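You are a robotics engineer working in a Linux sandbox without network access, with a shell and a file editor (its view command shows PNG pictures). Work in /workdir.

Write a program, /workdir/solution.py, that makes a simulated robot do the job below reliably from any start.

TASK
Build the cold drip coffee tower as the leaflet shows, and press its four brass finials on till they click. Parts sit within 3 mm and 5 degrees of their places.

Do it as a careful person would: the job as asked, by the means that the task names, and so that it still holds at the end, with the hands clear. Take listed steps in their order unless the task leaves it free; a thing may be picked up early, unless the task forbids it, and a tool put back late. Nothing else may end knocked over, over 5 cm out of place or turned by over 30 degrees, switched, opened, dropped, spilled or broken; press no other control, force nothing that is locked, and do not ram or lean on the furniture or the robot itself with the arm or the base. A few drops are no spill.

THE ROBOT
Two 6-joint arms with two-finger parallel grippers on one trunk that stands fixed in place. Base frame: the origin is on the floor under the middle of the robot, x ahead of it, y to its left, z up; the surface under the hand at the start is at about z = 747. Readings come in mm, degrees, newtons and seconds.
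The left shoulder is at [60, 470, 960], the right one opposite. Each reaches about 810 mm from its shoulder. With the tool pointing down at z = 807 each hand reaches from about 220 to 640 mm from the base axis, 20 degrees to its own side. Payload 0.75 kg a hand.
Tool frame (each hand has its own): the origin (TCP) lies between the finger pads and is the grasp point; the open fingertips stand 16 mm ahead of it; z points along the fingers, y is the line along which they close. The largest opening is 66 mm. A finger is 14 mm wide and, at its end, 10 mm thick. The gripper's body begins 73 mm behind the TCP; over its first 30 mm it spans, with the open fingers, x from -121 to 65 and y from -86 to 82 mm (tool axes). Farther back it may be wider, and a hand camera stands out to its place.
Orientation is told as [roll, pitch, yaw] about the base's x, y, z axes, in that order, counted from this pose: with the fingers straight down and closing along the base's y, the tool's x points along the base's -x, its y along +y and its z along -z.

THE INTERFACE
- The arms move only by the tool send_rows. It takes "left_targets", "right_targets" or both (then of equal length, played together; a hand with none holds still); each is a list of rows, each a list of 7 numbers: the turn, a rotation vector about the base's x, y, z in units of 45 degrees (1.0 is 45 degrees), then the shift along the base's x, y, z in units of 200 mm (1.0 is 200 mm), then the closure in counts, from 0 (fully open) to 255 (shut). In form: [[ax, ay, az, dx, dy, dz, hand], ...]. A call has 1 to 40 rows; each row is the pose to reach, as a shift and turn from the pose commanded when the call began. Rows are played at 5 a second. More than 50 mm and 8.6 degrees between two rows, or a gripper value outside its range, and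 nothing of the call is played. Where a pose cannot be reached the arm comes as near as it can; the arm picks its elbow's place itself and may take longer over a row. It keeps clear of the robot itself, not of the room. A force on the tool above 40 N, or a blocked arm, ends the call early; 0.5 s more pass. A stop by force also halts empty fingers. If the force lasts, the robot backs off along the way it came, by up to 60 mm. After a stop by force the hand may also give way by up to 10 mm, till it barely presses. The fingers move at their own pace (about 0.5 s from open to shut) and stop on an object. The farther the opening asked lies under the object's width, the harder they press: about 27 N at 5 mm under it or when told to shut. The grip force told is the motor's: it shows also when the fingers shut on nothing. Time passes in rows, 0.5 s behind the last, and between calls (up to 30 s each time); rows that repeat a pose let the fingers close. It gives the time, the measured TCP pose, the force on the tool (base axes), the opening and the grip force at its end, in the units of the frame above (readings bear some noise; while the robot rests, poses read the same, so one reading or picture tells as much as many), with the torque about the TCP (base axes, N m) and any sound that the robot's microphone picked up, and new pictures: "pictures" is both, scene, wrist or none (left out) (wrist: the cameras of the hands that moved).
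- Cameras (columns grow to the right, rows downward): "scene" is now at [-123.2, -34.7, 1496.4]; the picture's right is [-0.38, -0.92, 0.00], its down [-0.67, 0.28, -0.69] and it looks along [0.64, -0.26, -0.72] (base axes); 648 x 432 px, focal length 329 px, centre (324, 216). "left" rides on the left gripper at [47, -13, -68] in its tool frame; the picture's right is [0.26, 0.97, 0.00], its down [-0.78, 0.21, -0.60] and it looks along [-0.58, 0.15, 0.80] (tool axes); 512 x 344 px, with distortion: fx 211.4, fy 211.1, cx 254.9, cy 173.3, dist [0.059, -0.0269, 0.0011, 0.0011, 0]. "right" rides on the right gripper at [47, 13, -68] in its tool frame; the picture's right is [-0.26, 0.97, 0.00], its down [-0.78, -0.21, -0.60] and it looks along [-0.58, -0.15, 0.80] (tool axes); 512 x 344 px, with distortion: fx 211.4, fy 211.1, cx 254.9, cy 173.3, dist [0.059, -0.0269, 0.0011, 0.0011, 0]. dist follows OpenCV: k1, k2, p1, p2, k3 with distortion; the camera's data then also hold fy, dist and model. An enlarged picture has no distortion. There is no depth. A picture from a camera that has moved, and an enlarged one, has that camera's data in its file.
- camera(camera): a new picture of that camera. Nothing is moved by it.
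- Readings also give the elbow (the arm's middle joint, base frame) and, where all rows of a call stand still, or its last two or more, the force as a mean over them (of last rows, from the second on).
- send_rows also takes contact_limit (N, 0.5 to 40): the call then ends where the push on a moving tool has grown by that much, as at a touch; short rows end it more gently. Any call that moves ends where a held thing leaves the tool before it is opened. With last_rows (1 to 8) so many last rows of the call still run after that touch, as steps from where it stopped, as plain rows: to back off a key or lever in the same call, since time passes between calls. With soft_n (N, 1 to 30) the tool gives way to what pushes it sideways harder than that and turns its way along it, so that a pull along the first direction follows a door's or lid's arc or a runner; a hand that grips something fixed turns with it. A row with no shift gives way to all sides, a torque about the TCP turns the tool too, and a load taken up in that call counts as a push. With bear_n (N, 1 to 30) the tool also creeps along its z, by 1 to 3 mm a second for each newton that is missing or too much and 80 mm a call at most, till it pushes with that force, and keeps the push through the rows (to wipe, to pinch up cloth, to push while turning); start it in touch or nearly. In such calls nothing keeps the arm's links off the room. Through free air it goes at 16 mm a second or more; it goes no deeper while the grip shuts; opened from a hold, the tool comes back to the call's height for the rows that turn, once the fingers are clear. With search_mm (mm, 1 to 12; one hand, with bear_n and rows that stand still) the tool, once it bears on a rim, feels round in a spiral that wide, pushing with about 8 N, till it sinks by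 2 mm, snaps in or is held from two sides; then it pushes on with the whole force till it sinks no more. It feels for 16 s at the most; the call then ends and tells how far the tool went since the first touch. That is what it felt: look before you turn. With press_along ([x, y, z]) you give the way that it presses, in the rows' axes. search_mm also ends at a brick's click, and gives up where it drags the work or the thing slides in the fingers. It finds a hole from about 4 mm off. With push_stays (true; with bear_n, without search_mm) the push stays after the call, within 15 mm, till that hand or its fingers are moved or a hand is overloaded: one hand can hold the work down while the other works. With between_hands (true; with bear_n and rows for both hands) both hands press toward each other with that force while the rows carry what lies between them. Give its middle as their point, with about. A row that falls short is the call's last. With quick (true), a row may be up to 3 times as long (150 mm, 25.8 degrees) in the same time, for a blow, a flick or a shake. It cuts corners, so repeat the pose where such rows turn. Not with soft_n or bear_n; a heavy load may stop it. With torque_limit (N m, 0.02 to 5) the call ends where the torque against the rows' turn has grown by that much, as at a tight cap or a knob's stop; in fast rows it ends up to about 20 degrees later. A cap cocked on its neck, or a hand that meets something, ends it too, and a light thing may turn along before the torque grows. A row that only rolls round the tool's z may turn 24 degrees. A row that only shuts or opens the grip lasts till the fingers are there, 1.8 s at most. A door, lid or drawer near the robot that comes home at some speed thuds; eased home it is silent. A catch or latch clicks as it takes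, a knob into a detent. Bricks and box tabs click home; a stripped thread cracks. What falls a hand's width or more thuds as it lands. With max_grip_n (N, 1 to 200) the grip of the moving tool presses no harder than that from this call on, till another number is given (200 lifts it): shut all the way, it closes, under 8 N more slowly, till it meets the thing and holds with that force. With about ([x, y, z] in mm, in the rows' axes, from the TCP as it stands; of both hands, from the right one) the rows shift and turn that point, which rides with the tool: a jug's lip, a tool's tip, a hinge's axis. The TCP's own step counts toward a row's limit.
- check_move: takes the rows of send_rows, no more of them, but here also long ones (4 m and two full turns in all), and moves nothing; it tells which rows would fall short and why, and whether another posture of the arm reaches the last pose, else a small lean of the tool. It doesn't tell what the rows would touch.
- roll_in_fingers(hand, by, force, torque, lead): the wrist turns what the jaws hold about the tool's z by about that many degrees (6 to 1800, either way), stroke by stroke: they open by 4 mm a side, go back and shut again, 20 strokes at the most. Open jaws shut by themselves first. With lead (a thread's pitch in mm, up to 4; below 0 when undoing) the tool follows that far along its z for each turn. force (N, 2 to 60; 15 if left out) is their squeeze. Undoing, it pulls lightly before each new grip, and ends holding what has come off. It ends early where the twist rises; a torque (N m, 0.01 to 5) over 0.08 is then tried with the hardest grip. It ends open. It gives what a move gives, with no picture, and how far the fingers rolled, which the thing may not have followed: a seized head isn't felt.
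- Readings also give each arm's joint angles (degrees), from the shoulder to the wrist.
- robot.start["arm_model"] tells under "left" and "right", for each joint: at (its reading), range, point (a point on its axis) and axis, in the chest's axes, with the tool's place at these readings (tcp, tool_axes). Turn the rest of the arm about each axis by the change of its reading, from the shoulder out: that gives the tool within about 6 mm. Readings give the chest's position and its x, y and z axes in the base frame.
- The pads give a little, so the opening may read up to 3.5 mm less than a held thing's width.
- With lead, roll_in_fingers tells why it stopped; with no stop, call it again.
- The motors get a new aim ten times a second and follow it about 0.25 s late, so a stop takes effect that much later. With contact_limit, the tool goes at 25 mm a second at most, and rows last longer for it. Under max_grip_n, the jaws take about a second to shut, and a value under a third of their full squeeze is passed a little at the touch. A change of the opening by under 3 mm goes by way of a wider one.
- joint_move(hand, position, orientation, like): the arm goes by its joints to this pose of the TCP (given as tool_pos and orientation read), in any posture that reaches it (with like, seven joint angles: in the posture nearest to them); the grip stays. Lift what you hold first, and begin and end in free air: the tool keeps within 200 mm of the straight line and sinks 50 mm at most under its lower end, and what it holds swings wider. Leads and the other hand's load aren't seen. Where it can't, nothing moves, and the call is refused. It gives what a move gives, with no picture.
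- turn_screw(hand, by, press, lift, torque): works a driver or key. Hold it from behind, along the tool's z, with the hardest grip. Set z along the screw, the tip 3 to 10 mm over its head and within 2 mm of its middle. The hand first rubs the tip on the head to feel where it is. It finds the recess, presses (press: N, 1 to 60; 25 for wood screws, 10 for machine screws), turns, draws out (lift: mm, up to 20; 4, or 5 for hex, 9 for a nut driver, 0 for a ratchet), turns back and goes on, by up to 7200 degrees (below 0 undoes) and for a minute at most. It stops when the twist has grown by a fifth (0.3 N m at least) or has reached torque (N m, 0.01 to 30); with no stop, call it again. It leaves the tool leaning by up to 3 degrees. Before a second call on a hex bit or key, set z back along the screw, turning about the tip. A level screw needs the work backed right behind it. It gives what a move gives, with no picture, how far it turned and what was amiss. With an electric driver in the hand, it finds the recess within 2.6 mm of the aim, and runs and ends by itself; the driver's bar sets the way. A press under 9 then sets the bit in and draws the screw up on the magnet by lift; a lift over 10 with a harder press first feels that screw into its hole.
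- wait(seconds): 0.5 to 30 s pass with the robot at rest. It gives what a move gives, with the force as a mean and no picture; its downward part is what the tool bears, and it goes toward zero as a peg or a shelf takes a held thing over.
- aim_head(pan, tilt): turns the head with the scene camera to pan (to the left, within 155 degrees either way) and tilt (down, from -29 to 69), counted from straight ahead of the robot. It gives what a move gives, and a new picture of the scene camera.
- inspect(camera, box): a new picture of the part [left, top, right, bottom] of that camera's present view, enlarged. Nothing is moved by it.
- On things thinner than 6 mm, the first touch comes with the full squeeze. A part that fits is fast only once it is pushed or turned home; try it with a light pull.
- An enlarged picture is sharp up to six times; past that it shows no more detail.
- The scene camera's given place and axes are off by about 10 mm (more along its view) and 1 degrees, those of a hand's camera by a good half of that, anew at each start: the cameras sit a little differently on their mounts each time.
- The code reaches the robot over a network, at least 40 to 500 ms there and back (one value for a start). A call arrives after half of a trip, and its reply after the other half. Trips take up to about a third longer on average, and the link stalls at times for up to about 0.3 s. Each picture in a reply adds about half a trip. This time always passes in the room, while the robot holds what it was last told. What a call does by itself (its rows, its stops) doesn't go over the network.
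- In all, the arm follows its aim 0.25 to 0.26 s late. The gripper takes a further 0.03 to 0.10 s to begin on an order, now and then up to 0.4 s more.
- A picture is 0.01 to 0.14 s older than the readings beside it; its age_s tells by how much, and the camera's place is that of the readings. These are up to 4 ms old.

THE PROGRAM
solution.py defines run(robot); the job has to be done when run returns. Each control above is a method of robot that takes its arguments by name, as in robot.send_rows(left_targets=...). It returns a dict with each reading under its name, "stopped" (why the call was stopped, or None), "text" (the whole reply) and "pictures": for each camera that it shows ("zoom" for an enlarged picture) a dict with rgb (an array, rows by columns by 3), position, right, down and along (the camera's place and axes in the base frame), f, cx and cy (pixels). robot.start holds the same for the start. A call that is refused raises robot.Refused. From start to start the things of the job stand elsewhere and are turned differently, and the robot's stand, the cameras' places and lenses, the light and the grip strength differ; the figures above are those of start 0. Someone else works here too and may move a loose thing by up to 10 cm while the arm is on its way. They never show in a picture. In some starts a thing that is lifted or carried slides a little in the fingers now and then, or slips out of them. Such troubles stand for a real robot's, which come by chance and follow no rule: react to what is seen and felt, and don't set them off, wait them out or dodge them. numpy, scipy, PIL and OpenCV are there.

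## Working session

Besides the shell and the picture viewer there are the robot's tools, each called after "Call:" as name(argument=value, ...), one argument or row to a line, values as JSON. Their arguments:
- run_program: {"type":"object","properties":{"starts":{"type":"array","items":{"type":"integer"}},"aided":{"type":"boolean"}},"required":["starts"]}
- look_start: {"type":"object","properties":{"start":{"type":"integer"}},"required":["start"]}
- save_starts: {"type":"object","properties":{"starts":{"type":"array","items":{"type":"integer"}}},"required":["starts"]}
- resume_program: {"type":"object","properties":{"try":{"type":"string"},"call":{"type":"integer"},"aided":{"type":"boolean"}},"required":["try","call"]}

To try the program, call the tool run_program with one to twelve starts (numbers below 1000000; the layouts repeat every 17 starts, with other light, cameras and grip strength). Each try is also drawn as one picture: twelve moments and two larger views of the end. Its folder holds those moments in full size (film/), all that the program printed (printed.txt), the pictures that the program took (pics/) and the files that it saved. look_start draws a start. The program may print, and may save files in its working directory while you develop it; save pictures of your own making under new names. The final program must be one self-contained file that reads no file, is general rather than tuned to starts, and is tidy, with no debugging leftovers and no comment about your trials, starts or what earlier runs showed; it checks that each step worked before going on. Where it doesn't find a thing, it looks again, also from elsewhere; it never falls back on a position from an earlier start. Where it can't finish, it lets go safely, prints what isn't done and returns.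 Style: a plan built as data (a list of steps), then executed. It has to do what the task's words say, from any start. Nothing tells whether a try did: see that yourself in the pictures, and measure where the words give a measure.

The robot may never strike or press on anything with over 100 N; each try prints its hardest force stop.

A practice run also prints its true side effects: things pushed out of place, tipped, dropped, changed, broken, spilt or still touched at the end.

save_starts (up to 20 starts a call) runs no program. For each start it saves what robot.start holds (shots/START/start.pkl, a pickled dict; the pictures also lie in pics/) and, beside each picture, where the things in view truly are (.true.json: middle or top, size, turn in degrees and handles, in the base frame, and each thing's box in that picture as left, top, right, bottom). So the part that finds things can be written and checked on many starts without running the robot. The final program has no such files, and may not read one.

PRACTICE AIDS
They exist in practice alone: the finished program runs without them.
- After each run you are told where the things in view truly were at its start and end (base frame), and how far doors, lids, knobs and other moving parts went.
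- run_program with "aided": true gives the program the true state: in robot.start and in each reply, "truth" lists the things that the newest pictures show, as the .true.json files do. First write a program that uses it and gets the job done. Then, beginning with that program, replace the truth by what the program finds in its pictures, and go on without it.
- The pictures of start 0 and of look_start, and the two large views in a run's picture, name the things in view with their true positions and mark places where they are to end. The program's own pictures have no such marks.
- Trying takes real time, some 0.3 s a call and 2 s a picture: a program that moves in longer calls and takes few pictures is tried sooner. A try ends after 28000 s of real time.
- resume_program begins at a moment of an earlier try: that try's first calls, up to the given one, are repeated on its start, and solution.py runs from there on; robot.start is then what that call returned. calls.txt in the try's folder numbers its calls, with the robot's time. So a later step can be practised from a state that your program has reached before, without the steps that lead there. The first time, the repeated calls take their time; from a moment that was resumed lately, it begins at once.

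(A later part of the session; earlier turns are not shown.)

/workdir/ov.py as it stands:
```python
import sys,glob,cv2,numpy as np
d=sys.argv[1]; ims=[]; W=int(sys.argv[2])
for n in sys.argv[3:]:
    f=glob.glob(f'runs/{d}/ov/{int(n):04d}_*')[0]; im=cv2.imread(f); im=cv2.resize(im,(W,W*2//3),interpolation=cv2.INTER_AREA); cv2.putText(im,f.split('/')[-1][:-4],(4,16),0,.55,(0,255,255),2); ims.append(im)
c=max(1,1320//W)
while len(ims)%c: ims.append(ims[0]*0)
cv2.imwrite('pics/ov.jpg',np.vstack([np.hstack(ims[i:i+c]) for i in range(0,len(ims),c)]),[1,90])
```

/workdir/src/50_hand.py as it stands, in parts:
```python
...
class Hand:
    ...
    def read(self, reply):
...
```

View /workdir/pics/ov.jpg

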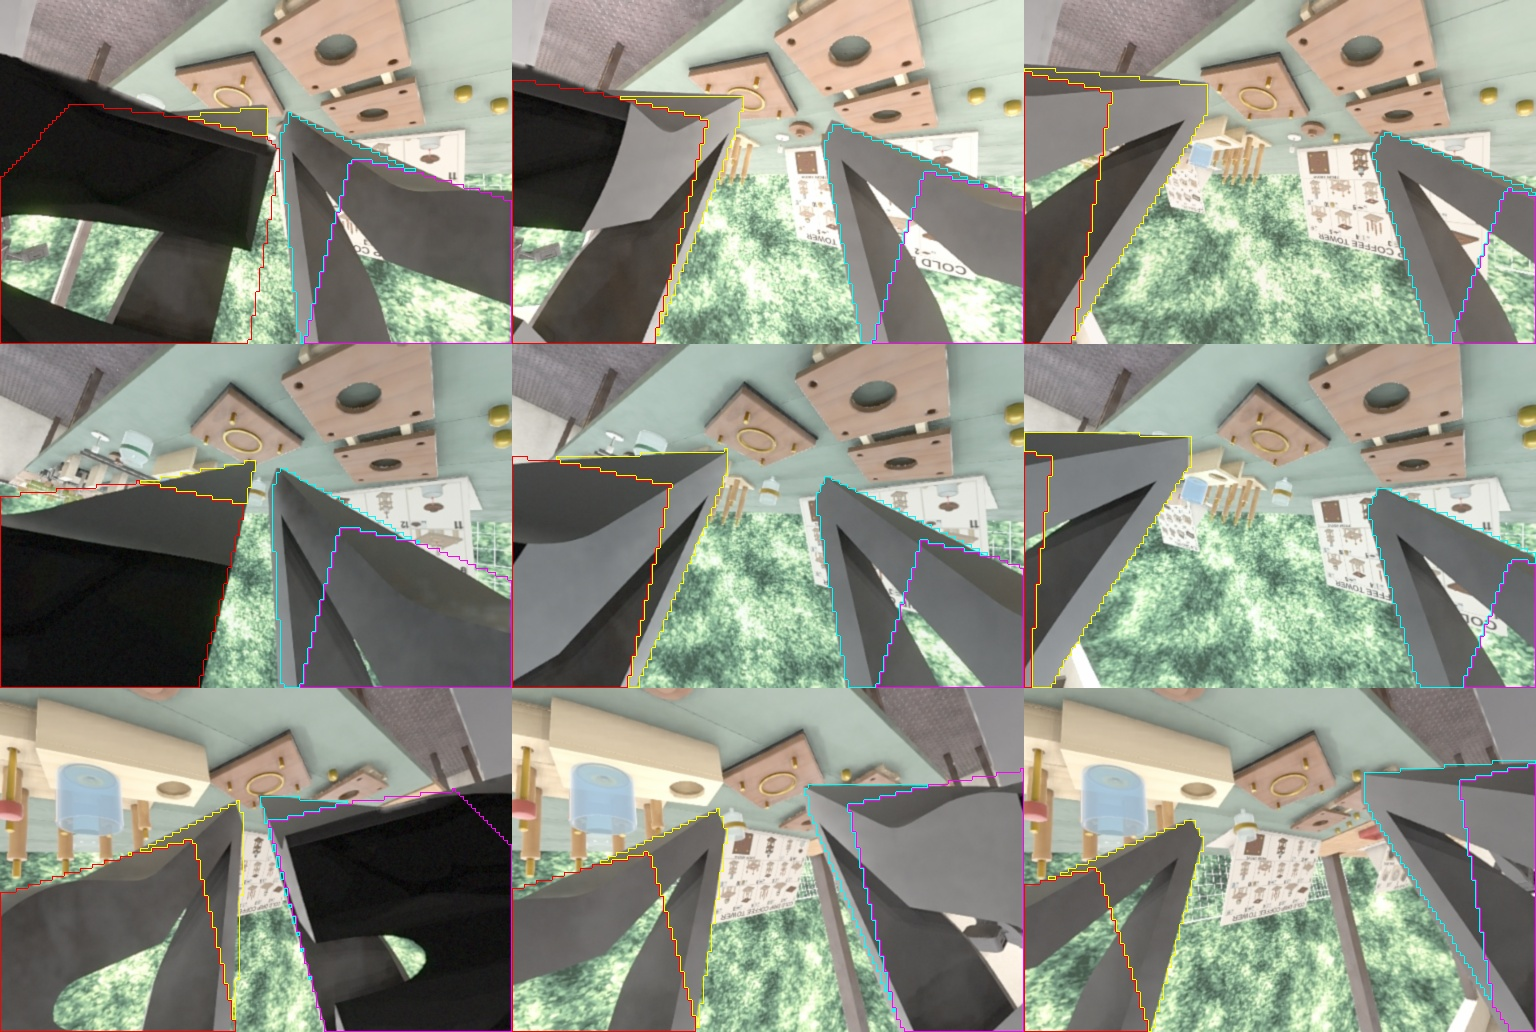

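```bash
cd /workdir; sed -n '/^#776/,/^#800/p' runs/039_start233/log.txt | cut -c1-230; sed -n '/^#826/,/^#838/p' runs/039_start233/log.txt | cut -c1-230; ls runs/039_start233/ov | awk '$0>"0785" && $0<"0835"' | tr '\n' ' '; python3 ov.py 039_start233 660 790 793 812 981
```

```text
#826 t1671 send l x8 p[284.8 138.2 770.8] F[-11.   12.4  18.2] g35.1 4.4  ['stops so far: 2, the hardest at 44 N']
  [827] left f211: hand 0.53/0.1/0.0 finia 0.57/0.4/0.1
#828 t1673 send l x4 p[285.1 138.  770.5] F[-9.9 15.9 23.8] g35.5 6.1  ['stops so far: 2, the hardest at 44 N']
#829 t1675 send l x4 p[285.2 137.9 770.5] F[-8.2 16.5 27. ] g35.5 7.1  ['stops so far: 2, the hardest at 44 N']
#830 t1676 send l x4 p[285.2 137.8 770.5] F[-5.5 16.9 29.4] g35.6 7.3  ['stops so far: 2, the hardest at 44 N']
#831 t1678 send l x4 p[285.2 137.9 770.4] F[-6.5 17.1 29.2] g35.5 6.0  ['stops so far: 2, the hardest at 44 N']
#832 t1680 send l x5 p[284.9 138.  770.5] F[-4.6 10.4 18.6] g35.0 4.4  ['stops so far: 2, the hardest at 44 N']
#833 t1682 send l x8 p[283.9 136.1 770.5] F[-7.   8.3 11.8] g16.0 30.8  ['stops so far: 2, the hardest at 44 N']
#834 t1686 send l x14 p[284.2 134.8 827.6] F[ 0.3  0.  -7.5] g16.0 31.0  ['stops so far: 2, the hardest at 44 N']
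  [835] left f211: finia 0.60/2.9/1.0
>> place finial seat [465.8 -37.6 958.8] (cpu 406)
#836 t1696 send l x40 p[ 458.6  -40.8 1009.4] F[ 13.2 -17.2   2.8] g16.0 30.9  ['stops so far: 2, the hardest at 44 N']
#837 t1697 send l x4 p[ 458.2  -40.3 1006.3] F[ 13.4 -16.2   3.4] g16.0 30.5  ['stops so far: 2, the hardest at 44 N']
  [838] right f1045: plate 0.30/1.5/0.2 short 0.32/0.6/0.1 short 0.62/0.2/0.1 short 0.58/0.2/0.0 finia 0.11/0.0/0.0
  [839] scene f1983: plate 0.45/0.1/0.1 short 0.51/0.1/0.0 short 0.37/0.0/0.0 short 0.63/0.1/0.1
  [840] left f211: plate 0.02/0.0/0.0 short 0.19/0.0/0.0 finia 0.46/0.9/4.4
  == held finial q0.50 part-seat [-3.3 -4.3 23.2] lean 4.7 corr [ 0.7 -3.1 -0.8  3.7 -3.5 -0. ]
#841 t1701 send l x5 p[458.9 -37.4 995.2] F[ 10.8 -14.7   1.2] g16.0 30.9  ['stops so far: 2, the hardest at 44 N']
#842 t1703 send l x5 p[458.8 -35.6 995.5] F[ 10.9 -14.    1.3] g16.0 30.9  ['stops so far: 2, the hardest at 44 N']
#843 t1705 send l x4 p[459.7 -34.9 996.2] F[ 5.2 -6.1 -2.9] g16.0 31.1  ['stops so far: 2, the hardest at 44 N']
#844 t1706 send l x4 p[459.3 -35.4 997. ] F[ 3.1 -5.2 -3.2] g16.0 30.6  ['stops so far: 2, the hardest at 44 N']
#845 t1708 send l x4 p[459.7 -35.1 997.4] F[ 5.3 -7.6 -2.7] g16.0 31.2  ['stops so far: 2, the hardest at 44 N']
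  [846] right f1155: plate 0.29/0.0/0.0 short 0.38/0.2/0.0 short 0.54/0.1/0.0 short 0.49/0.0/0.0 finia 0.09/0.0/0.0
  [847] scene f1983: plate 0.49/0.1/0.0 short 0.56/0.1/0.0 short 0.62/0.0/0.0
  [848] left f211: plate 0.01/0.0/0.0 short 0.15/0.0/0.0 finia 0.41/0.1/0.4
  == held finial q0.41 part-seat [-0.6 -0.7 14.6] lean 0.4 corr [ 0.7 -3.2 -0.9  4.  -3.7 -0. ]
#849 t1711 send l x4 p[461.3 -35.  996.3] F[ 10.3 -12.6   1.8] g16.0 30.4  ['stops so far: 2, the hardest at 44 N']
#850 t1713 send l x5 p[460.4 -34.7 995.1] F[ 5.3 -7.3  0.9] g16.0 31.0  ['stops so far: 2, the hardest at 44 N']
#851 t1714 send l x4 p[460.  -34.3 994.7] F[-1.   0.3 -1.8] g16.0 31.0  ['stops so far: 2, the hardest at 44 N']
#852 t1717 send l x11 p[462.9 -38.5 984.9] F[ 5.8 -8.2 16.4] g15.9 29.9  ['heard: snap', 'stops so far: 2, the hardest at 44 N']
#853 t1719 send l x6 p[463.1 -38.6 985.1] F[-5.4  8.   2.6] g15.9 30.0  ['stops so far: 2, the hardest at 44 N']
#854 t1721 send l x3 p[463.1 -39.5 984. ] F[-1.4  1.2  2.2] g33.2 0.1  ['stops so far: 2, the hardest at 44 N']
#855 t1724 send l x11 p[ 462.   -40.2 1019. ] F[ 0.2 -1.2 -5.5] g33.2 0.0  ['stops so far: 2, the hardest at 44 N']
  [856] right f1262: plate 0.30/0.7/0.3 short 0.42/0.5/0.1 short 0.63/0.3/0.0 short 0.53/0.4/0.1 finia 0.07/0.0/0.0
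  [857] scene f1983: plate 0.47/0.5/0.1 short 0.50/0.2/0.1 short 0.58/0.2/0.1 finia 0.84/0.9/1.0
  [858] left f211: plate 0.64/2.3/0.2 finia 0.56/5.8/1.2
  == FREE finial q0.84 part-seat [-3.4  0.6  4.3] lean 1.9 corr [-0.5  3.2  4.3 -0.8 -1.7  0. ]
#859 t1730 send l x18 p[ 219.7  244.8 1098. ] F[ 3.5 -6.3  2.8] g33.2 0.0  ['stops so far: 2, the hardest at 44 N']
#860 t1732 send l x3 p[ 219.6  245.2 1097.6] F[ 2.2 -5.5  1.6] g66.1 0.2  ['stops so far: 2, the hardest at 44 N']
  [861] right f1262: plate 0.31/0.1/0.1 short 0.48/0.1/0.0 short 0.65/0.1/0.0 short 0.51/0.0/0.0 finia 0.60/0.5/1.3
  [862] scene f1983: plate 0.51/0.2/0.0 short 0.49/0.0/0.0 short 0.59/0.1/0.0 finia 0.81/1.6/2.8
  [863] left f211: base 0.49/1.0/0.1 plate 0.60/1.2/0.1 plate 0.62/0.4/0.1 caraf 0.73/0.7/0.0 chamb 0.69/0.1/0.0 long 0.65/0.0/0.0 long 0.73/0.1/0.2 short 0.44/0.0/0.1 short 0.58/0.1/0.0 finia 0.51/0.8/0.2
  == FREE finial q0.79 part-seat [ 0.7  0.7 -0.1] lean 1.5 corr [ 0.9 -0.5 -0.1 -1.  -1.  -0.1]
>> bring finials (cpu 413)
>> pick finial left tilt 20 h 3 jaw 33.4 cost 4.0 at [286.9 207.6 746.9] (cpu 415)
#864 t1739 send l x3 p[ 218.4  246.5 1095.9] F[ 2.  -0.9 -2.6] g32.8 0.1  ['stops so far: 2, the hardest at 44 N']
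#865 t1743 send l x19 p[287.  205.8 809.5] F[-5.1  4.6  4.5] g32.8 0.1  ['stops so far: 2, the hardest at 44 N']
  [866] left f211: hand 0.56/0.0/0.0 finia 0.81/1.1/0.4
#867 t1746 send l x9 p[288.8 207.8 784.1] F[ 1.4 -1.7  3.7] g32.8 0.0  ['stops so far: 2, the hardest at 44 N']
#868 t1748 send l x6 p[289.1 206.4 787.5] F[ 4.2 -3.7 -6.8] g32.8 0.1  ['stops so far: 2, the hardest at 44 N']
#869 t1750 send l x4 p[288.  207.4 788.3] F[ 6.5 -4.6 -5. ] g32.8 0.1  ['stops so far: 2, the hardest at 44 N']
#870 t1751 send l x4 p[287.6 208.1 788.2] F[ 3.4 -1.7 -4.1] g32.8 0.1  ['stops so far: 2, the hardest at 44 N']
  [871] left f211: hand 0.59/0.0/0.0 finia 0.81/0.5/0.1
#872 t1754 send l x7 p[287.3 208.9 771.9] F[-1.1  3.7 15.6] g32.8 0.2  ['stops so far: 2, the hardest at 44 N']
  [873] left f211: hand 0.60/0.0/0.0 finia 0.67/0.1/0.2
#874 t1756 send l x4 p[288.3 208.8 771.8] F[-4.6  7.6 25.2] g34.2 4.7  ['stops so far: 2, the hardest at 44 N']
#875 t1757 send l x4 p[288.3 208.9 771.8] F[-0.6  9.7 31.2] g34.8 4.6  ['stops so far: 2, the hardest at 44 N']
#876 t1759 send l x4 p[288.4 208.8 771.8] F[ 0.3  9.5 34.6] g34.6 5.0  ['stops so far: 2, the hardest at 44 N']
#877 t1760 send l x4 p[288.4 208.8 771.7] F[-0.9 10.2 36.7] g34.8 5.5  ['stops so far: 2, the hardest at 44 N']
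#878 t1762 send l x5 p[288.2 208.9 771.8] F[-4.3  7.7 20.2] g34.5 3.7  ['stops so far: 2, the hardest at 44 N']
#879 t1763 send l x5 p[288.6 208.5 772.1] F[-0.8  2.8  4.8] g35.8 2.4 stopped in row 4 (left hand): the force on the tool passed its limit at 46 N (the readings are from after the stop); the commanded pose is now the measured one 
!! Setback in pick the left arm was stopped: stopped in row 4 (left hand): the force on the tool passed its limit at 46 N (the readings are from after the stop); the commanded pose is now the measured one
!! Setback in bring the left arm was stopped: stopped in row 4 (left hand): the force on the tool passed its limit at 46 N (the readings are from after the stop); the commanded pose is now the measured one
#880 t1766 wait  ['stops so far: 3, the hardest at 46 N']
#881 t1769 send l x10 p[287.7 208.2 818.4] F[-0.5  0.2 -7. ] g33.7 0.2  ['stops so far: 3, the hardest at 46 N']
#882 t1770 join l x0 p[287.9 206.8 818.4] F[-0.5  1.   3.2] g33.7 0.0  ['stops so far: 3, the hardest at 46 N']
#883 t1771 join r x0 p[ 234.2 -244.4 1073.1] F[-0.4 -1.1 -4.5] g66.0 0.0  ['stops so far: 3, the hardest at 46 N']
>> bring finials (cpu 416)
>> pick finial left tilt 28 h 3 jaw 33.4 cost 5.7 at [287.4 208.1 747. ] (cpu 419)
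#884 t1775 send l x3 p[288.1 206.5 818.2] F[-0.8  1.2  2.8] g33.7 0.0  ['stops so far: 3, the hardest at 46 N']
#885 t1777 send l x7 p[286.7 210.6 805.2] F[ 0.  -0.7  3.1] g33.7 0.1  ['stops so far: 3, the hardest at 46 N']
  [886] left f211: hand 0.50/0.0/0.0 finia 0.77/0.7/0.1
#887 t1780 send l x8 p[287.  210.5 782.2] F[ 0.4 -0.1  4.1] g33.7 0.1  ['stops so far: 3, the hardest at 46 N']
#888 t1782 send l x6 p[288.5 209.2 785.8] F[ 5.2 -3.7 -6.2] g33.7 0.1  ['stops so far: 3, the hardest at 46 N']
  [889] left f211: hand 0.53/0.0/0.0 finia 0.76/0.3/0.1
#890 t1785 send l x7 p[287.8 210.6 771. ] F[-6.9  6.5 14.3] g34.6 2.8  ['stops so far: 3, the hardest at 46 N']
  [891] left f211: hand 0.55/0.0/0.0 finia 0.65/0.1/0.0
#892 t1786 send l x4 p[288.4 210.3 770.9] F[-11.9  12.4  26.1] g35.5 6.0  ['stops so far: 3, the hardest at 46 N']
#893 t1788 send l x4 p[288.5 210.1 770.8] F[-12.   17.2  29.5] g35.6 6.6  ['stops so far: 3, the hardest at 46 N']
#894 t1790 send l x4 p[288.5 210.  770.8] F[-5.9 15.3 33. ] g35.5 7.1  ['stops so far: 3, the hardest at 46 N']
#895 t1791 send l x4 p[288.3 210.1 771. ] F[-6.3 15.8 34.5] g35.8 7.4  ['stops so far: 3, the hardest at 46 N']
#896 t1793 send l x4 p[288.1 210.3 771. ] F[-2.7 11.  21.5] g35.3 5.2  ['stops so far: 3, the hardest at 46 N']
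#897 t1794 send l x8 p[288.3 209.6 771.2] F[ 3.8 -2.2  0.7] g30.1 0.1 stopped in row 2 (left hand): the force on the tool passed its limit at 40 N (the readings are from after the stop); the commanded pose is now the measured one 
#898 t1795 send l x3 p[288.  210.2 771.2] F[-0.9 -1.2  1.2] g33.5 0.0  ['stops so far: 4, the hardest at 46 N']
!! Setback in pick the finial is not where it was
!! Setback in bring the finial is not where it was
#899 t1798 wait  ['stops so far: 4, the hardest at 46 N']
#900 t1801 send l x11 p[286.5 210.3 819.6] F[-0.5  0.2 -7. ] g34.2 0.0  ['stops so far: 4, the hardest at 46 N']
#901 t1802 join l x0 p[287.5 207.9 819.4] F[-0.2  2.3  2.8] g34.2 0.0  ['stops so far: 4, the hardest at 46 N']
#902 t1802 join r x0 p[ 233.7 -244.3 1074.2] F[ 1.5 -0.9 -2.9] g66.0 0.1  ['stops so far: 4, the hardest at 46 N']
>> find_again finial (cpu 419)
#903 t1808 send l x26 p[ 232.7  496.3 1029.8] F[ 6.7 -0.2  0.6] g34.2 0.1  ['stops so far: 4, the hardest at 46 N']
#904 t1812 send r x15 p[ 231.2 -497.5 1030.7] F[-6.4  1.3 -6.8] g66.0 0.0  ['stops so far: 4, the hardest at 46 N']
  guesses [905] scene 0.73[295. 209. 747.]L0 0.65[287. 208. 747.]L0 0.64[286. 205. 756.]L90 0.63[301. 212. 756.]L90 0.12[339.  51. 892.]L90 (cpu 424)
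>> pin_down [294.5 209.5 757.4]
#907 t1820 send l x14 p[ 266.4  235.7 1030.1] F[-3.5  4.9 -2.1] g34.2 0.0  ['stops so far: 4, the hardest at 46 N']
  [908] left f211: hand 0.53/0.0/0.0 long 0.32/0.1/0.2 short 0.50/2.4/0.1
#910 t1825 send l x15 p[ 230.   497.9 1029.2] F[ 7.4 -0.1  2.4] g34.2 0.2  ['stops so far: 4, the hardest at 46 N']
#911 t1830 send r x24 p[ 241.5   58.1 1030.3] F[ -3.7 -10.9  -3.6] g66.0 0.0  ['stops so far: 4, the hardest at 46 N']
  [912] right f211: hand 0.60/0.0/0.0 long 0.46/1.5/0.2 short 0.51/0.4/0.0 finia 0.64/0.8/0.1
  guesses [906] scene 0.73[294. 209. 747.]L0 0.51[301. 212. 756.]L90 0.49[286. 205. 756.]L90 0.26[287. 208. 747.]L0 0.00[370. -40. 958.]L0 (cpu 426)
  guesses [909] left 0.67[296. 210. 747.]L0 0.36[302. 202. 756.]L90 0.32[287. 218. 756.]L90 0.06[287. 208. 747.]L0 0.00[370. -40. 958.]L0 (cpu 427)
  guesses [913] right 0.70[295. 209. 747.]L0 0.47[297. 216. 756.]L90 0.46[291. 200. 756.]L90 0.06[287. 208. 747.]L0 0.00[370. -40. 958.]L0 (cpu 430)
    joint 0.69 [294. 209. 747.]L0
    joint 0.30 [301. 212. 756.]L90
    joint 0.35 [286. 205. 756.]L90
    joint 0.10 [287. 208. 747.]L0
    joint 0.69 [296. 210. 747.]L0
    joint 0.29 [302. 202. 756.]L90
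    joint 0.28 [287. 218. 756.]L90
    joint 0.10 [287. 208. 747.]L0
    joint 0.70 [295. 209. 747.]L0
    joint 0.31 [297. 216. 756.]L90
    joint 0.37 [291. 200. 756.]L90
    joint 0.10 [287. 208. 747.]L0
  [913] right f1166: finia 0.80/0.3/0.0
  == pinned True [294. 209. 747.]L0
>> bring finials (cpu 432)
#914 t1848 send r x18 p[ 238.  -243.  1072.3] F[3.7 6.6 4.5] g66.0 0.0  ['stops so far: 4, the hardest at 46 N']
>> pick finial left tilt 20 h 3 jaw 33.4 cost 7.0 at [294.4 209.  747. ] (cpu 437)
#915 t1849 send l x3 p[ 227.6  497.5 1028.5] F[2.6 0.8 0.4] g34.2 0.1  ['stops so far: 4, the hardest at 46 N']
#916 t1855 send l x24 p[293.4 207.7 808.6] F[-3.8  3.2  3.8] g34.2 0.0  ['stops so far: 4, the hardest at 46 N']
  [917] left f211: hand 0.52/0.0/0.0 finia 0.10/0.0/0.0
  [918] left f211: finia 0.82/6.5/0.3
#919 t1858 send l x9 p[286.1 208.7 784.4] F[-1.2  0.8  2.8] g34.2 0.2  ['stops so far: 4, the hardest at 46 N']
#920 t1860 send l x6 p[287.9 208.9 787.6] F[ 4.7 -3.5 -6.1] g34.2 0.0  ['stops so far: 4, the hardest at 46 N']
  [921] left f211: hand 0.54/0.0/0.0 finia 0.79/0.2/0.0
#922 t1863 send l x8 p[287.5 209.4 771.5] F[-7.5  6.5  9.4] g33.2 0.1  ['stops so far: 4, the hardest at 46 N']
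  [923] left f211: hand 0.58/0.0/0.0 finia 0.67/0.2/0.2
#924 t1865 send l x4 p[288.1 209.  771.4] F[-6.3  9.9 24.1] g32.1 0.1  ['stops so far: 4, the hardest at 46 N']
#925 t1867 send l x4 p[288.1 209.  771.4] F[-7.1 11.9 27.7] g32.1 0.1  ['stops so far: 4, the hardest at 46 N']
#926 t1868 send l x4 p[288.2 209.1 771.3] F[-8.  13.6 33.7] g32.1 0.0  ['stops so far: 4, the hardest at 46 N']
#927 t1870 send l x4 p[288.2 209.2 771.4] F[-7.5 13.4 34.3] g32.1 0.0  ['stops so far: 4, the hardest at 46 N']
#928 t1871 send l x4 p[288.1 209.2 771.4] F[-6.   8.7 19.9] g32.1 0.0  ['stops so far: 4, the hardest at 46 N']
#929 t1875 send l x8 p[288.7 208.  771.5] F[-7.2  7.  14. ] g16.9 33.4  ['stops so far: 4, the hardest at 46 N']
#930 t1878 send l x12 p[290.3 207.1 827.9] F[-0.5 -0.4 -6.7] g16.7 32.4  ['stops so far: 4, the hardest at 46 N']
  [931] left f211: finia 0.71/3.8/1.9
>> place finial seat [369.8 -39.5 958.3] (cpu 438)
#932 t1888 send l x40 p[ 367.8  -43.9 1006.4] F[ 10.5 -17.3   4. ] g16.7 33.0  ['stops so far: 4, the hardest at 46 N']
#933 t1889 send l x3 p[ 367.6  -43.9 1006.6] F[  9.3 -15.8   3.3] g16.7 33.3  ['stops so far: 4, the hardest at 46 N']
  [934] right f888: plate 0.51/1.3/0.2 plate 0.29/0.0/0.0 chamb 0.72/0.3/0.0 filte 0.51/1.2/0.2 long 0.63/0.4/0.1 short 0.49/0.9/0.1 short 0.50/0.3/0.0 short 0.46/0.1/0.0 finia 0.58/0.2/0.0 finia 0.16/0.0/0.0
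  [935] scene f1983: base 0.17/0.0/0.0 plate 0.66/0.2/0.1 plate 0.48/0.1/0.1 chamb 0.73/0.1/0.0 short 0.52/0.1/0.0 short 0.52/0.0/0.1 finia 0.64/0.5/1.7
  [936] left f211: plate 0.82/1.1/0.2 plate 0.46/1.0/0.1 chamb 0.89/0.3/0.0 short 0.41/0.1/0.0 finia 0.40/0.3/0.1 finia 0.73/1.0/3.1
  == held finial q0.70 part-seat [-0.8 -2.2 23.9] lean 1.3 corr [ 2.3 -2.8 -0.7 -3.2 -0.2  0.1]
#937 t1895 send l x11 p[367.9 -42.3 985.6] F[-2.   3.3  4.9] g16.7 32.8  ['stops so far: 4, the hardest at 46 N']
#938 t1898 send l x10 p[368.  -41.9 995.1] F[ 0.7 -1.5 -5. ] g16.7 33.2  ['stops so far: 4, the hardest at 46 N']
#939 t1900 send l x4 p[368.1 -41.6 996.7] F[-0.1 -0.7 -5.2] g16.7 33.0  ['stops so far: 4, the hardest at 46 N']
#940 t1901 send l x4 p[368.2 -41.6 999.8] F[-0.6  0.4 -5.4] g16.7 32.8  ['stops so far: 4, the hardest at 46 N']
#941 t1903 send l x4 p[368.6 -41.5 999.3] F[ 11.7 -19.4   3.4] g16.7 32.7  ['stops so far: 4, the hardest at 46 N']
  [942] right f940: plate 0.54/0.2/0.1 plate 0.29/0.0/0.0 chamb 0.72/0.0/0.0 filte 0.53/0.2/0.0 short 0.46/0.1/0.0 short 0.49/0.0/0.0 short 0.50/0.2/0.1 finia 0.53/0.1/0.1 finia 0.23/0.0/0.0
  [943] scene f1983: base 0.24/0.0/0.0 plate 0.67/0.0/0.0 plate 0.50/0.1/0.1 chamb 0.77/0.0/0.0 short 0.51/0.0/0.0 short 0.51/0.1/0.1 finia 0.64/0.1/0.2
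  [944] left f211: plate 0.67/0.4/0.1 plate 0.40/0.1/0.0 short 0.39/0.2/0.1 finia 0.67/0.1/0.3
  == held finial q0.66 part-seat [ 0.4 -0.7 16.2] lean 0.3 corr [ 2.2 -2.9 -0.7 -3.3 -0.3  0.1]
#945 t1908 send l x5 p[369.8 -41.  992.3] F[  8.6 -14.3   4.1] g16.7 33.1  ['stops so far: 4, the hardest at 46 N']
#946 t1909 send l x4 p[368.5 -41.1 993.8] F[-2.8  5.6 -5.3] g16.7 32.6  ['stops so far: 4, the hardest at 46 N']
#947 t1910 send l x4 p[368.5 -41.2 995.1] F[-0.7 -0.2 -3.1] g16.7 33.1  ['stops so far: 4, the hardest at 46 N']
#948 t1912 send l x4 p[367.7 -40.8 997.8] F[-4.1  5.7 -5.5] g16.7 33.2  ['stops so far: 4, the hardest at 46 N']
#949 t1914 send l x4 p[369.1 -40.  994.6] F[-2.9  4.1 -4.7] g16.7 33.2  ['stops so far: 4, the hardest at 46 N']
#950 t1916 send l x7 p[368.9 -41.4 986.6] F[ 10.1 -16.9   4.1] g16.7 32.9  ['stops so far: 4, the hardest at 46 N']
#951 t1918 send l x6 p[368.8 -40.3 985.7] F[  8.  -13.3   2.7] g16.7 32.8  ['heard: snap', 'stops so far: 4, the hardest at 46 N']
#952 t1919 send l x4 p[369.2 -40.4 985.7] F[  6.9 -12.6   4.2] g16.7 33.2  ['stops so far: 4, the hardest at 46 N']
#953 t1920 send l x3 p[368.8 -40.7 986.6] F[ 2.4 -4.4 -0.4] g33.3 0.0  ['stops so far: 4, the hardest at 46 N']
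#954 t1923 send l x9 p[ 369.7  -40.7 1005.8] F[-10.1  16.2  -5.9] g33.3 0.0  ['stops so far: 4, the hardest at 46 N']
  [955] right f1160: plate 0.55/0.2/0.1 plate 0.25/0.0/0.0 chamb 0.75/0.3/0.0 filte 0.56/0.3/0.1 short 0.42/0.2/0.2 short 0.53/0.4/0.3 short 0.58/0.5/0.1 finia 0.49/0.1/0.1 finia 0.52/0.4/0.6
  [956] scene f1983: base 0.33/0.3/0.3 plate 0.64/0.2/0.1 plate 0.50/0.1/0.4 caraf 0.93/0.2/0.1 chamb 0.77/0.1/0.0 short 0.50/0.0/0.0 short 0.54/0.1/0.2 finia 0.62/1.2/3.0
  [957] left f211: plate 0.87/0.7/0.1 plate 0.48/0.6/0.1 chamb 0.93/0.2/0.0 finia 0.75/2.8/5.0
  == FREE finial q0.71 part-seat [-0.3 -0.3  1.2] lean 1.6 corr [ 0.   0.2  1.3 -1.7 -0.   0.2]
>> bring finials (cpu 445)
>> pick finial left tilt 10 h 3 jaw 33.4 cost 7.3 at [276.5 304.  746.8] (cpu 447)
#958 t1930 send l x3 p[ 371.   -42.1 1005. ] F[-7.5 10.8 -2.8] g33.3 0.1  ['stops so far: 4, the hardest at 46 N']
#959 t1937 send l x29 p[280.9 303.3 811.7] F[ 2.1 -1.   6.3] g33.3 0.1  ['stops so far: 4, the hardest at 46 N']
  [960] left f211: hand 0.68/0.0/0.0 finia 0.07/0.0/0.0
  [961] left f211: finia 0.78/6.9/1.2
#962 t1940 send l x9 p[274.4 310.3 787.5] F[ 0.9 -2.4  4.1] g33.3 0.1  ['stops so far: 4, the hardest at 46 N']
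  [963] left f211: hand 0.69/0.0/0.0 finia 0.81/0.7/0.5
#964 t1942 send l x4 p[273.2 310.5 787.1] F[ 2.2 -2.3  2.9] g33.3 0.0  ['stops so far: 4, the hardest at 46 N']
#965 t1944 send l x6 p[274.3 310.5 771.7] F[ 0.5 -0.9  5.5] g33.3 0.1  ['stops so far: 4, the hardest at 46 N']
  [966] left f211: hand 0.68/0.0/0.0 finia 0.66/0.6/0.2
#967 t1946 send l x5 p[275.  310.1 771.4] F[-6.3 -0.9 34.1] g34.4 2.6  ['stops so far: 4, the hardest at 46 N']
#968 t1948 send l x4 p[275.  310.  771.4] F[-9.6  2.5 33.6] g34.3 2.8  ['stops so far: 4, the hardest at 46 N']
#969 t1949 send l x4 p[275.  310.  771.4] F[-9.9  3.6 36.4] g34.4 3.7  ['stops so far: 4, the hardest at 46 N']
#970 t1951 send l x4 p[275.4 308.8 771.8] F[-5.2  4.5  4.5] g37.5 3.4 stopped in row 4 (left hand): the force on the tool passed its limit at 40 N (the readings are from after the stop); the commanded pose is now the measured one 
!! Setback in pick the left arm was stopped: stopped in row 4 (left hand): the force on the tool passed its limit at 40 N (the readings are from after the stop); the commanded pose is now the measured one
!! Setback in bring the left arm was stopped: stopped in row 4 (left hand): the force on the tool passed its limit at 40 N (the readings are from after the stop); the commanded pose is now the measured one
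#971 t1953 wait  ['stops so far: 5, the hardest at 46 N']
#972 t1956 send l x10 p[273.7 310.7 816.3] F[-0.3  0.9 -8. ] g33.0 0.0  ['stops so far: 5, the hardest at 46 N']
#973 t1957 join l x0 p[274.1 309.2 816.3] F[-0.9 -1.1  0.6] g33.0 0.0  ['stops so far: 5, the hardest at 46 N']
#974 t1958 join r x0 p[ 236.6 -245.6 1074. ] F[1.4 1.9 1.9] g66.0 0.0  ['stops so far: 5, the hardest at 46 N']
>> bring finials (cpu 449)
>> in_the_way finial (cpu 451)
>> pick finial left tilt 10 h 3 jaw 33.4 cost 11.0 at [272.4 309.9 746.9] (cpu 453)
#975 t1963 send l x3 p[274.6 309.  816.4] F[-0.2  0.9  1.1] g33.0 0.0  ['stops so far: 5, the hardest at 46 N']
#976 t1965 send l x6 p[273.4 310.8 809.6] F[ 0.5 -1.4  5.1] g33.0 0.2  ['stops so far: 5, the hardest at 46 N']
  [977] left f211: hand 0.66/0.0/0.0 finia 0.80/0.1/0.2
#978 t1968 send l x8 p[273.  309.6 785.7] F[-0.4 -1.9  4.5] g33.0 0.0  ['stops so far: 5, the hardest at 46 N']
#979 t1970 send l x5 p[273.1 311.6 787.5] F[ 4.8 -5.1 -5.2] g33.0 0.1  ['stops so far: 5, the hardest at 46 N']
  [980] left f211: hand 0.66/0.0/0.0 finia 0.82/0.3/0.0
#981 t1972 send l x7 p[272.8 311.6 771.4] F[-2.7  2.3 15.9] g33.0 0.0  ['stops so far: 5, the hardest at 46 N']
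  [982] left f211: hand 0.66/0.0/0.0 finia 0.71/0.4/0.1
#983 t1974 send l x4 p[273.3 311.2 771.4] F[-11.    0.7  36.5] g34.2 4.5  ['stops so far: 5, the hardest at 46 N']
#984 t1976 send l x4 p[272.9 310.7 771.7] F[-2.8  0.8  4. ] g35.3 1.1 stopped in row 3 (left hand): the force on the tool passed its limit at 46 N (the readings are from after the stop); the commanded pose is now the measured one 
!! Setback in pick the left arm was stopped: stopped in row 3 (left hand): the force on the tool passed its limit at 46 N (the readings are from after the stop); the commanded pose is now the measured one
!! Setback in bring the left arm was stopped: stopped in row 3 (left hand): the force on the tool passed its limit at 46 N (the readings are from after the stop); the commanded pose is now the measured one
#985 t1978 wait  ['stops so far: 6, the hardest at 46 N']
#986 t1981 send l x10 p[272.9 312.1 816.2] F[ 2.3 -0.6 -8.2] g33.6 0.1  ['stops so far: 6, the hardest at 46 N']
#987 t1982 join l x0 p[274.2 310.7 816.3] F[ 0.3 -1.7  2.1] g33.6 0.1  ['stops so far: 6, the hardest at 46 N']
#988 t1983 join r x0 p[ 236.4 -245.9 1073.9] F[-0.1  1.7 -0.7] g66.0 0.1  ['stops so far: 6, the hardest at 46 N']
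>> bring finials (cpu 454)
>> in_the_way finial (cpu 456)
>> pick finial left tilt 10 h 3 jaw 33.4 cost 13.0 at [272.4 310.  746.7] (cpu 458)
#989 t1988 send l x3 p[274.2 310.8 816.1] F[-0.5 -1.3  0.6] g33.6 0.0  ['stops so far: 6, the hardest at 46 N']
#990 t1990 send l x6 p[274.1 311.2 811. ] F[-3.4  3.3  4. ] g33.6 0.0  ['stops so far: 6, the hardest at 46 N']
  [991] left f211: hand 0.67/0.0/0.0 finia 0.82/0.2/0.2
#992 t1993 send l x9 p[273.6 311.3 786.9] F[ 1.5 -1.2  4.7] g33.6 0.0  ['stops so far: 6, the hardest at 46 N']
  [993] left f211: hand 0.68/0.0/0.0 finia 0.83/0.4/0.1
#994 t1996 send l x6 p[273.1 310.7 771.4] F[-7.3  2.4 16.6] g34.4 3.4  ['stops so far: 6, the hardest at 46 N']
  [995] left f211: hand 0.71/0.0/0.0 finia 0.68/0.2/0.0
#996 t1998 send l x4 p[273.  310.  771.5] F[-1.5  0.3  3.2] g36.1 1.8 stopped in row 4 (left hand): the force on the tool passed its limit at 40 N (the readings are from after the stop); the commanded pose is now the measured one 
!! Setback in pick the left arm was stopped: stopped in row 4 (left hand): the force on the tool passed its limit at 40 N (the readings are from after the stop); the commanded pose is now the measured one
!! Setback in bring the left arm was stopped: stopped in row 4 (left hand): the force on the tool passed its limit at 40 N (the readings are from after the stop); the commanded pose is now the measured one
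#997 t2001 wait  ['stops so far: 7, the hardest at 46 N']
#998 t2004 send l x10 p[272.  312.2 815.5] F[ 0.3 -0.5 -7.6] g33.5 0.1  ['stops so far: 7, the hardest at 46 N']
#999 t2004 join l x0 p[273.  311.3 815.7] F[ 0.8 -2.3  0. ] g33.5 0.0  ['stops so far: 7, the hardest at 46 N']
#1000 t2005 join r x0 p[ 236.3 -246.1 1073.8] F[ 0.4  2.5 -1.3] g66.0 0.1  ['stops so far: 7, the hardest at 46 N']
>> bring finials (cpu 458)
>> in_the_way finial (cpu 461)
>> pick finial left tilt 10 h 3 jaw 33.4 cost 14.8 at [272.4 309.9 746.8] (cpu 462)
#1001 t2010 send l x3 p[273.  311.4 815.6] F[ 0.3 -1.4 -1.5] g33.5 0.1  ['stops so far: 7, the hardest at 46 N']
#1002 t2012 send l x6 p[274.  310.4 811.6] F[-4.5  3.8  2.8] g33.5 0.0  ['stops so far: 7, the hardest at 46 N']
  [1003] left f211: hand 0.67/0.0/0.0 finia 0.85/0.4/0.1
#1004 t2015 send l x9 p[275.  311.5 787.4] F[-0.4 -2.2  5.1] g33.5 0.1  ['stops so far: 7, the hardest at 46 N']
#1005 t2017 send l x4 p[274.2 311.5 787.4] F[-1.7  1.8 -0.8] g33.5 0.1  ['stops so far: 7, the hardest at 46 N']
  [1006] left f211: hand 0.67/0.0/0.0 finia 0.81/0.4/0.1
#1007 t2019 send l x4 p[274.4 311.  787.4] F[1.1 0.3 0.9] g33.5 0.0  ['stops so far: 7, the hardest at 46 N']
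#1008 t2020 send l x4 p[273.2 311.2 787.4] F[ 1.  -0.7 -0.5] g33.5 0.1  ['stops so far: 7, the hardest at 46 N']
#1009 t2022 send l x6 p[274.  311.2 771.4] F[ 1.4 -2.  11.6] g33.5 0.6  ['stops so far: 7, the hardest at 46 N']
  [1010] left f211: hand 0.67/0.0/0.0 finia 0.72/0.4/0.1
#1011 t2024 send l x4 p[274.5 310.8 771.5] F[-6.1  4.  30.5] g34.4 2.7  ['stops so far: 7, the hardest at 46 N']
#1012 t2026 send l x4 p[274.6 310.7 771.4] F[-8.5  3.9 36.1] g34.9 3.6  ['stops so far: 7, the hardest at 46 N']
#1013 t2027 send l x4 p[274.8 310.4 771.8] F[-3.8  0.4  6.4] g35.5 1.4 stopped in row 3 (left hand): the force on the tool passed its limit at 44 N (the readings are from after the stop); the commanded pose is now the measured one
!! Setback in pick the left arm was stopped: stopped in row 3 (left hand): the force on the tool passed its limit at 44 N (the readings are from after the stop); the commanded pose is now the measured one
!! Setback in bring the left arm was stopped: stopped in row 3 (left hand): the force on the tool passed its limit at 44 N (the readings are from after the stop); the commanded pose is now the measured one
#1014 t2030 wait  ['stops so far: 8, the hardest at 46 N']
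#1015 t2032 send l x10 p[274.  312.6 816.5] F[-0.3 -0.1 -7.7] g32.7 0.1  ['stops so far: 8, the hardest at 46 N']
#1016 t2033 join l x0 p[274.5 311.3 816.5] F[-1.   1.2 -0.7] g32.7 0.1  ['stops so far: 8, the hardest at 46 N']
#1017 t2034 join r x0 p[ 236.  -246.6 1074.1] F[-0.5  1.7 -1.7] g66.0 0.0  ['stops so far: 8, the hardest at 46 N']
>> bring finials (cpu 463)
>> in_the_way finial (cpu 465)
>> pick finial left tilt 10 h 3 jaw 33.4 cost 16.8 at [272.4 309.9 746.7] (cpu 466)
#1018 t2039 send l x3 p[274.5 311.1 816.7] F[-1.1  2.3  0. ] g32.7 0.1  ['stops so far: 8, the hardest at 46 N']
#1019 t2041 send l x6 p[273.  310.3 810.6] F[-1.8  0.8  4.5] g32.7 0.0  ['stops so far: 8, the hardest at 46 N']
  [1020] left f211: hand 0.71/0.0/0.0 finia 0.81/0.2/0.1
#1021 t2044 send l x8 p[272.5 311.1 785.6] F[-0.3 -1.5  5.1] g32.7 0.0  ['stops so far: 8, the hardest at 46 N']
#1022 t2045 send l x4 p[274.3 311.6 785.8] F[0.1 0.2 3.2] g32.7 0.1  ['stops so far: 8, the hardest at 46 N']
  [1023] left f211: hand 0.71/0.0/0.0 finia 0.83/0.2/0.1
#1024 t2048 send l x6 p[273.1 310.5 771.1] F[-8.2  4.4 14.9] g33.6 1.9  ['stops so far: 8, the hardest at 46 N']
  [1025] left f211: hand 0.66/0.0/0.0 finia 0.70/0.2/0.0
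#1026 t2050 send l x4 p[273.6 310.2 771. ] F[-13.6   4.5  35.9] g34.7 5.2  ['stops so far: 8, the hardest at 46 N']
#1027 t2051 send l x4 p[273.7 309.5 771.5] F[-4.3  2.2  4.2] g35.9 1.6 stopped in row 3 (left hand): the force on the tool passed its limit at 41 N (the readings are from after the stop); the commanded pose is now the measured one
!! Setback in pick the left arm was stopped: stopped in row 3 (left hand): the force on the tool passed its limit at 41 N (the readings are from after the stop); the commanded pose is now the measured one
!! Setback in bring the left arm was stopped: stopped in row 3 (left hand): the force on the tool passed its limit at 41 N (the readings are from after the stop); the commanded pose is now the measured one
#1028 t2054 wait  ['stops so far: 9, the hardest at 46 N']
#1029 t2056 send l x10 p[272.1 311.9 815.7] F[-0.6 -1.3 -8.2] g33.9 0.1  ['stops so far: 9, the hardest at 46 N']
#1030 t2057 join l x0 p[273.  310.4 815.9] F[-0.3 -1.7  2. ] g33.9 0.0  ['stops so far: 9, the hardest at 46 N']
#1031 t2058 join r x0 p[ 235.9 -246.8 1074.4] F[ 0.3 -1.3 -2.3] g66.0 0.0  ['stops so far: 9, the hardest at 46 N']
>> bring finials (cpu 467)
>> in_the_way finial (cpu 469)
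>> pick finial left tilt 10 h 3 jaw 33.4 cost 18.7 at [272.4 309.9 746.7] (cpu 470)
#1032 t2063 send l x3 p[273.  310.3 815.9] F[-1.7  0.8 -0.4] g33.9 0.0  ['stops so far: 9, the hardest at 46 N']
#1033 t2065 send l x6 p[273.1 311.4 810. ] F[-5.2  4.3  3.2] g33.9 0.1  ['stops so far: 9, the hardest at 46 N']
  [1034] left f211: hand 0.63/0.0/0.0 finia 0.86/0.2/0.1
#1035 t2068 send l x9 p[273.2 311.4 786.8] F[-0.4 -1.2  4.9] g33.9 0.1  ['stops so far: 9, the hardest at 46 N']
  [1036] left f211: hand 0.64/0.0/0.0 finia 0.86/0.3/0.1
#1037 t2070 send l x6 p[273.7 310.8 771. ] F[-2.8  1.3 14.9] g34.0 1.2  ['stops so far: 9, the hardest at 46 N']
  [1038] left f211: hand 0.69/0.0/0.0 finia 0.67/0.3/0.0
#1039 t2072 send l x4 p[274.2 310.7 771. ] F[-9.8  4.9 33.5] g35.0 3.6  ['stops so far: 9, the hardest at 46 N']
#1040 t2074 send l x4 p[274.2 310.7 771. ] F[-9.7  4.9 34.5] g35.0 4.2  ['stops so far: 9, the hardest at 46 N']
#1041 t2075 send l x4 p[274.5 309.7 771.4] F[-1.1 -1.5  7.2] g38.0 0.1 stopped in row 3 (left hand): the force on the tool passed its limit at 42 N (the readings are from after the stop); the commanded pose is now the measured one
!! Setback in pick the left arm was stopped: stopped in row 3 (left hand): the force on the tool passed its limit at 42 N (the readings are from after the stop); the commanded pose is now the measured one
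!! Setback in bring the left arm was stopped: stopped in row 3 (left hand): the force on the tool passed its limit at 42 N (the readings are from after the stop); the commanded pose is now the measured one
#1042 t2080 send l x19 p[ 229.3  501.5 1029.3] F[ 2.4 -0.7 -4.6] g32.9 0.1  ['stops so far: 10, the hardest at 46 N']
#1043 t2083 send r x15 p[ 230.6 -498.5 1029.8] F[-4.1  2.8 -4.5] g66.0 0.0  ['stops so far: 10, the hardest at 46 N']
left offsets [ 1.  -0.9  1.3 -3.6  0.1 -3.7 -5.3 -2.8  6.2] sag [0.05, -0.28, -0.41, -0.05, -0.39, 0.17] [0.12, 1.5, 0.33, 0.19, 0.27, 0.16]
right offsets [ 0.8  0.  -0.2 -2.3  2.6  1.4  0.7 -5.9 -0.5] sag [0.09, -1.27, -0.34, -0.09, -0.16, 0.1] [0.11, 1.24, 0.48, 0.15, 0.25, 0.19]
0802_left.jpg 0803_left.jpg 0809_left.jpg 0812_left.jpg 0822_left.jpg 0825_left.jpg 0827_left.jpg Traceback (most recent call last):
  File "/workdir/ov.py", line 4, in <module>
    f=glob.glob(f'runs/{d}/ov/{int(n):04d}_*')[0]; im=cv2.imread(f); im=cv2.resize(im,(W,W*2//3),interpolation=cv2.INTER_AREA); cv2.putText(im,f.split('/')[-1][:-4],(4,16),0,.55,(0,255,255),2); ims.append(im)
      ~~~~~~~~~~~~~~~~~~~~~~~~~~~~~~~~~~~~~~~~^^^
IndexError: list index out of range
```

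```bash
cd /workdir; python3 ov.py 039_start233 660 827 873 966 905 2>&1 | tail -1 || true; ls runs/039_start233/ov | grep -E "^(0905|0906|0912|0913|0961|0966)"; python3 ov.py 039_start233 660 827 873 966 961
```

```text
IndexError: list index out of range
0912_right.jpg
0913_right.jpg
0961_left.jpg
0966_left.jpg
```

View /workdir/pics/ov.jpg

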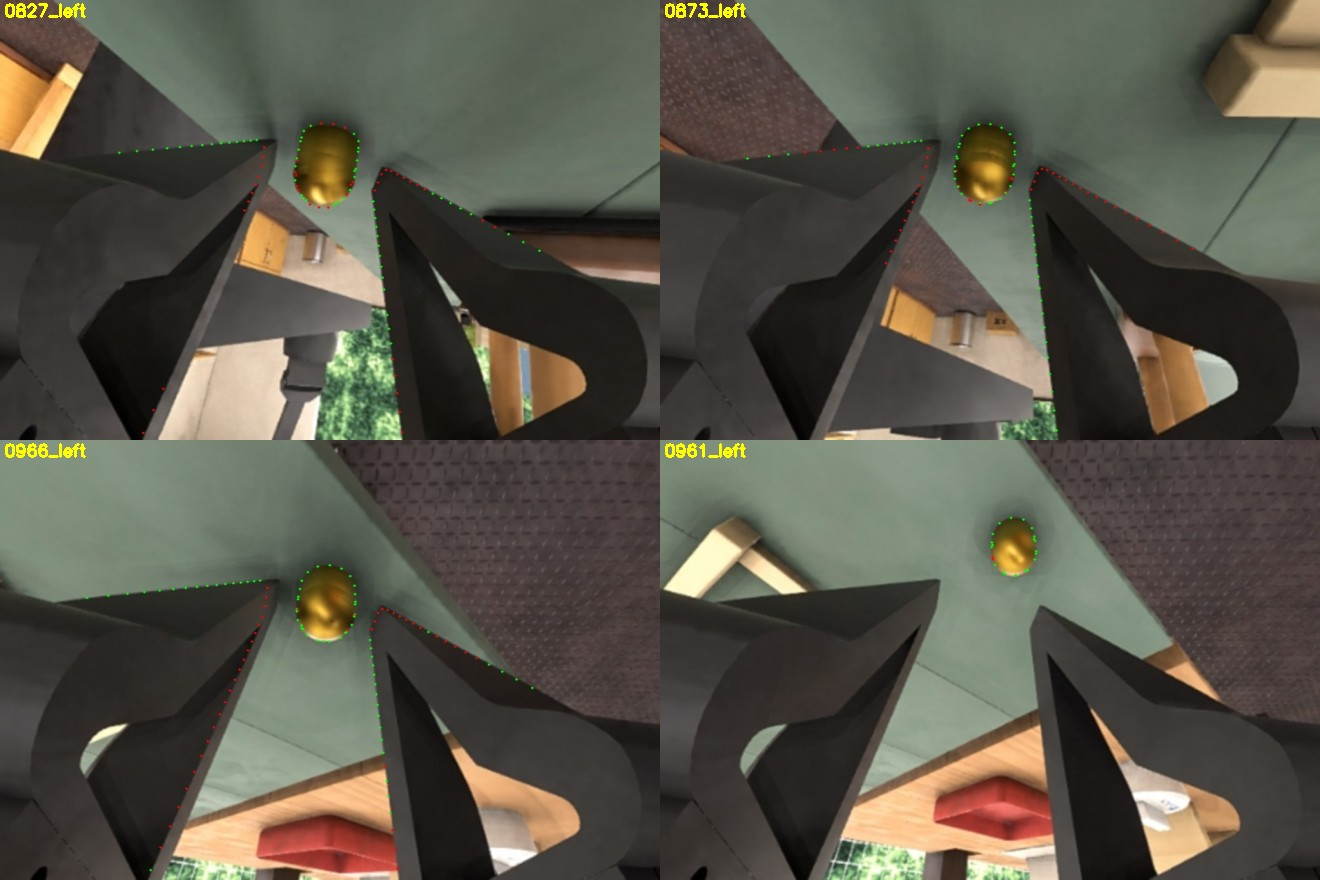

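```bash
cd /workdir; for d in runs/03[5679]_start*; do python3 - $d <<'E'
import sys,re,numpy as np
t=open(sys.argv[1]+'/log.txt').read()
o=[]
for n in ('left','right'):
    q=[float(x) for x in re.findall(n+r' f211: hand ([\d.]+)/',t)]
    o.append(f"{n} {np.median(q):.2f} ({len(q)})" if q else '-')
print(sys.argv[1][-12:],*o, sep='  ')
E
done | paste - - | column -t; sed -n '/^def learn_arms/,/^def /p' src/*.py
```

```text
def learn_arms(world):
    """Looks at the kit from a few postures of each arm, since the joints' readings are off by degrees."""
    base = world.all_of("base")[0]
    for hand in world.hands.values():
        stand_by(world, hand, TABLE)
        world.calibrate(hand)
        world.look(hand.name, [base])
        for swing, tilt in ((0, 28), (25, 8), (-25, 40)):
            tool = hand.pose()
            heading = bearing(base.pose()[:3, 3] - SHOULDERS[hand.name])
            travel(world, hand, pose(tool[:3, 3], attitude(heading + swing, tilt)))
            look_round(world, hand, base.pose()[:3, 3], 330)
    world.belief.freeze(world.hands["right"].own[[0, 6, 7]])


def vantage(world, hand, point, swing):bash: column: command not found
```

```bash
cd /workdir; python3 - <<'E'
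import sys,re,glob,numpy as np
out=[]
for d in sorted(glob.glob('runs/03[5679]_start*')):
    t=open(d+'/log.txt').read(); o=[]
    for n in ('left','right'):
        q=[float(x) for x in re.findall(n+r' f211: hand ([\d.]+)/',t)]
        o.append(f"{np.median(q):.2f}" if q else '-')
    out.append(d[-3:]+' '+'/'.join(o))
for i in range(0,len(out),6): print('   '.join(out[i:i+6]))
E
grep -E "^  \[(1[2-9]|2.)\]" runs/039_start233/log.txt | cut -c1-200
```

```text
182 -/-   183 -/-   184 -/-   185 -/-   186 -/-   187 -/-
188 -/-   189 -/-   190 -/-   191 -/-   192 -/-   198 -/-
200 0.71/0.71   201 0.70/0.70   202 0.79/0.75   203 0.78/0.66   204 0.79/0.70   205 0.68/0.71
206 0.77/0.54   207 0.76/0.61   208 0.81/0.59   209 0.64/0.60   210 0.75/0.64   211 0.81/0.76
212 0.56/0.63   213 0.73/0.63   214 0.80/0.64   215 0.78/0.61   216 0.66/0.62   217 0.77/0.74
218 0.78/0.74   219 0.76/0.64   220 0.76/0.65   221 0.81/0.67   222 0.75/0.70   223 0.75/0.63
224 0.76/0.46   225 0.59/0.70   226 0.78/0.68   227 0.64/0.65   228 -/-   229 0.68/0.66
230 0.80/0.70   231 0.78/0.64   232 0.73/0.81   233 0.55/0.62   236 0.81/0.58   237 0.64/0.67
  [12] left f211: hand 0.58/2.3/0.8
  [14] left f211: hand 0.59/5.6/0.5
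  [16] left f211: hand 0.51/0.8/0.1
  [17] left f211: base 0.58/15.9/6.5
  [19] left f211: hand 0.51/0.1/0.0 stand 0.62/5.1/0.6 rack 0.76/1.1/0.2 base 0.53/1.4/0.1 plate 0.60/4.2/0.5 plate 0.36/0.5/0.1 jar 0.64/0.8/0.1 caraf 0.00/0.0/0.0 chamb 0.64/0.4/0.1 filte 0.68/0.7/0
  [21] left f211: hand 0.49/0.2/0.1 rack 0.72/6.2/0.5 base 0.40/2.3/0.2 plate 0.55/2.0/0.1 plate 0.56/0.4/0.1 chamb 0.68/0.4/0.0 filte 0.72/0.2/0.0 long 0.66/0.7/0.1 long 0.68/0.3/0.0 short 0.64/0.2/0
  [23] left f211: hand 0.45/0.1/0.1 stand 0.59/8.2/0.5 rack 0.69/0.9/0.1 base 0.57/1.9/0.1 plate 0.58/1.9/0.2 plate 0.55/0.8/0.1 jar 0.66/0.2/0.0 caraf 0.79/0.6/0.1 chamb 0.66/0.4/0.1 filte 0.35/0.1/0
  [26] right f211: hand 0.77/2.2/0.1
  [28] right f211: hand 0.56/2.8/0.3
```

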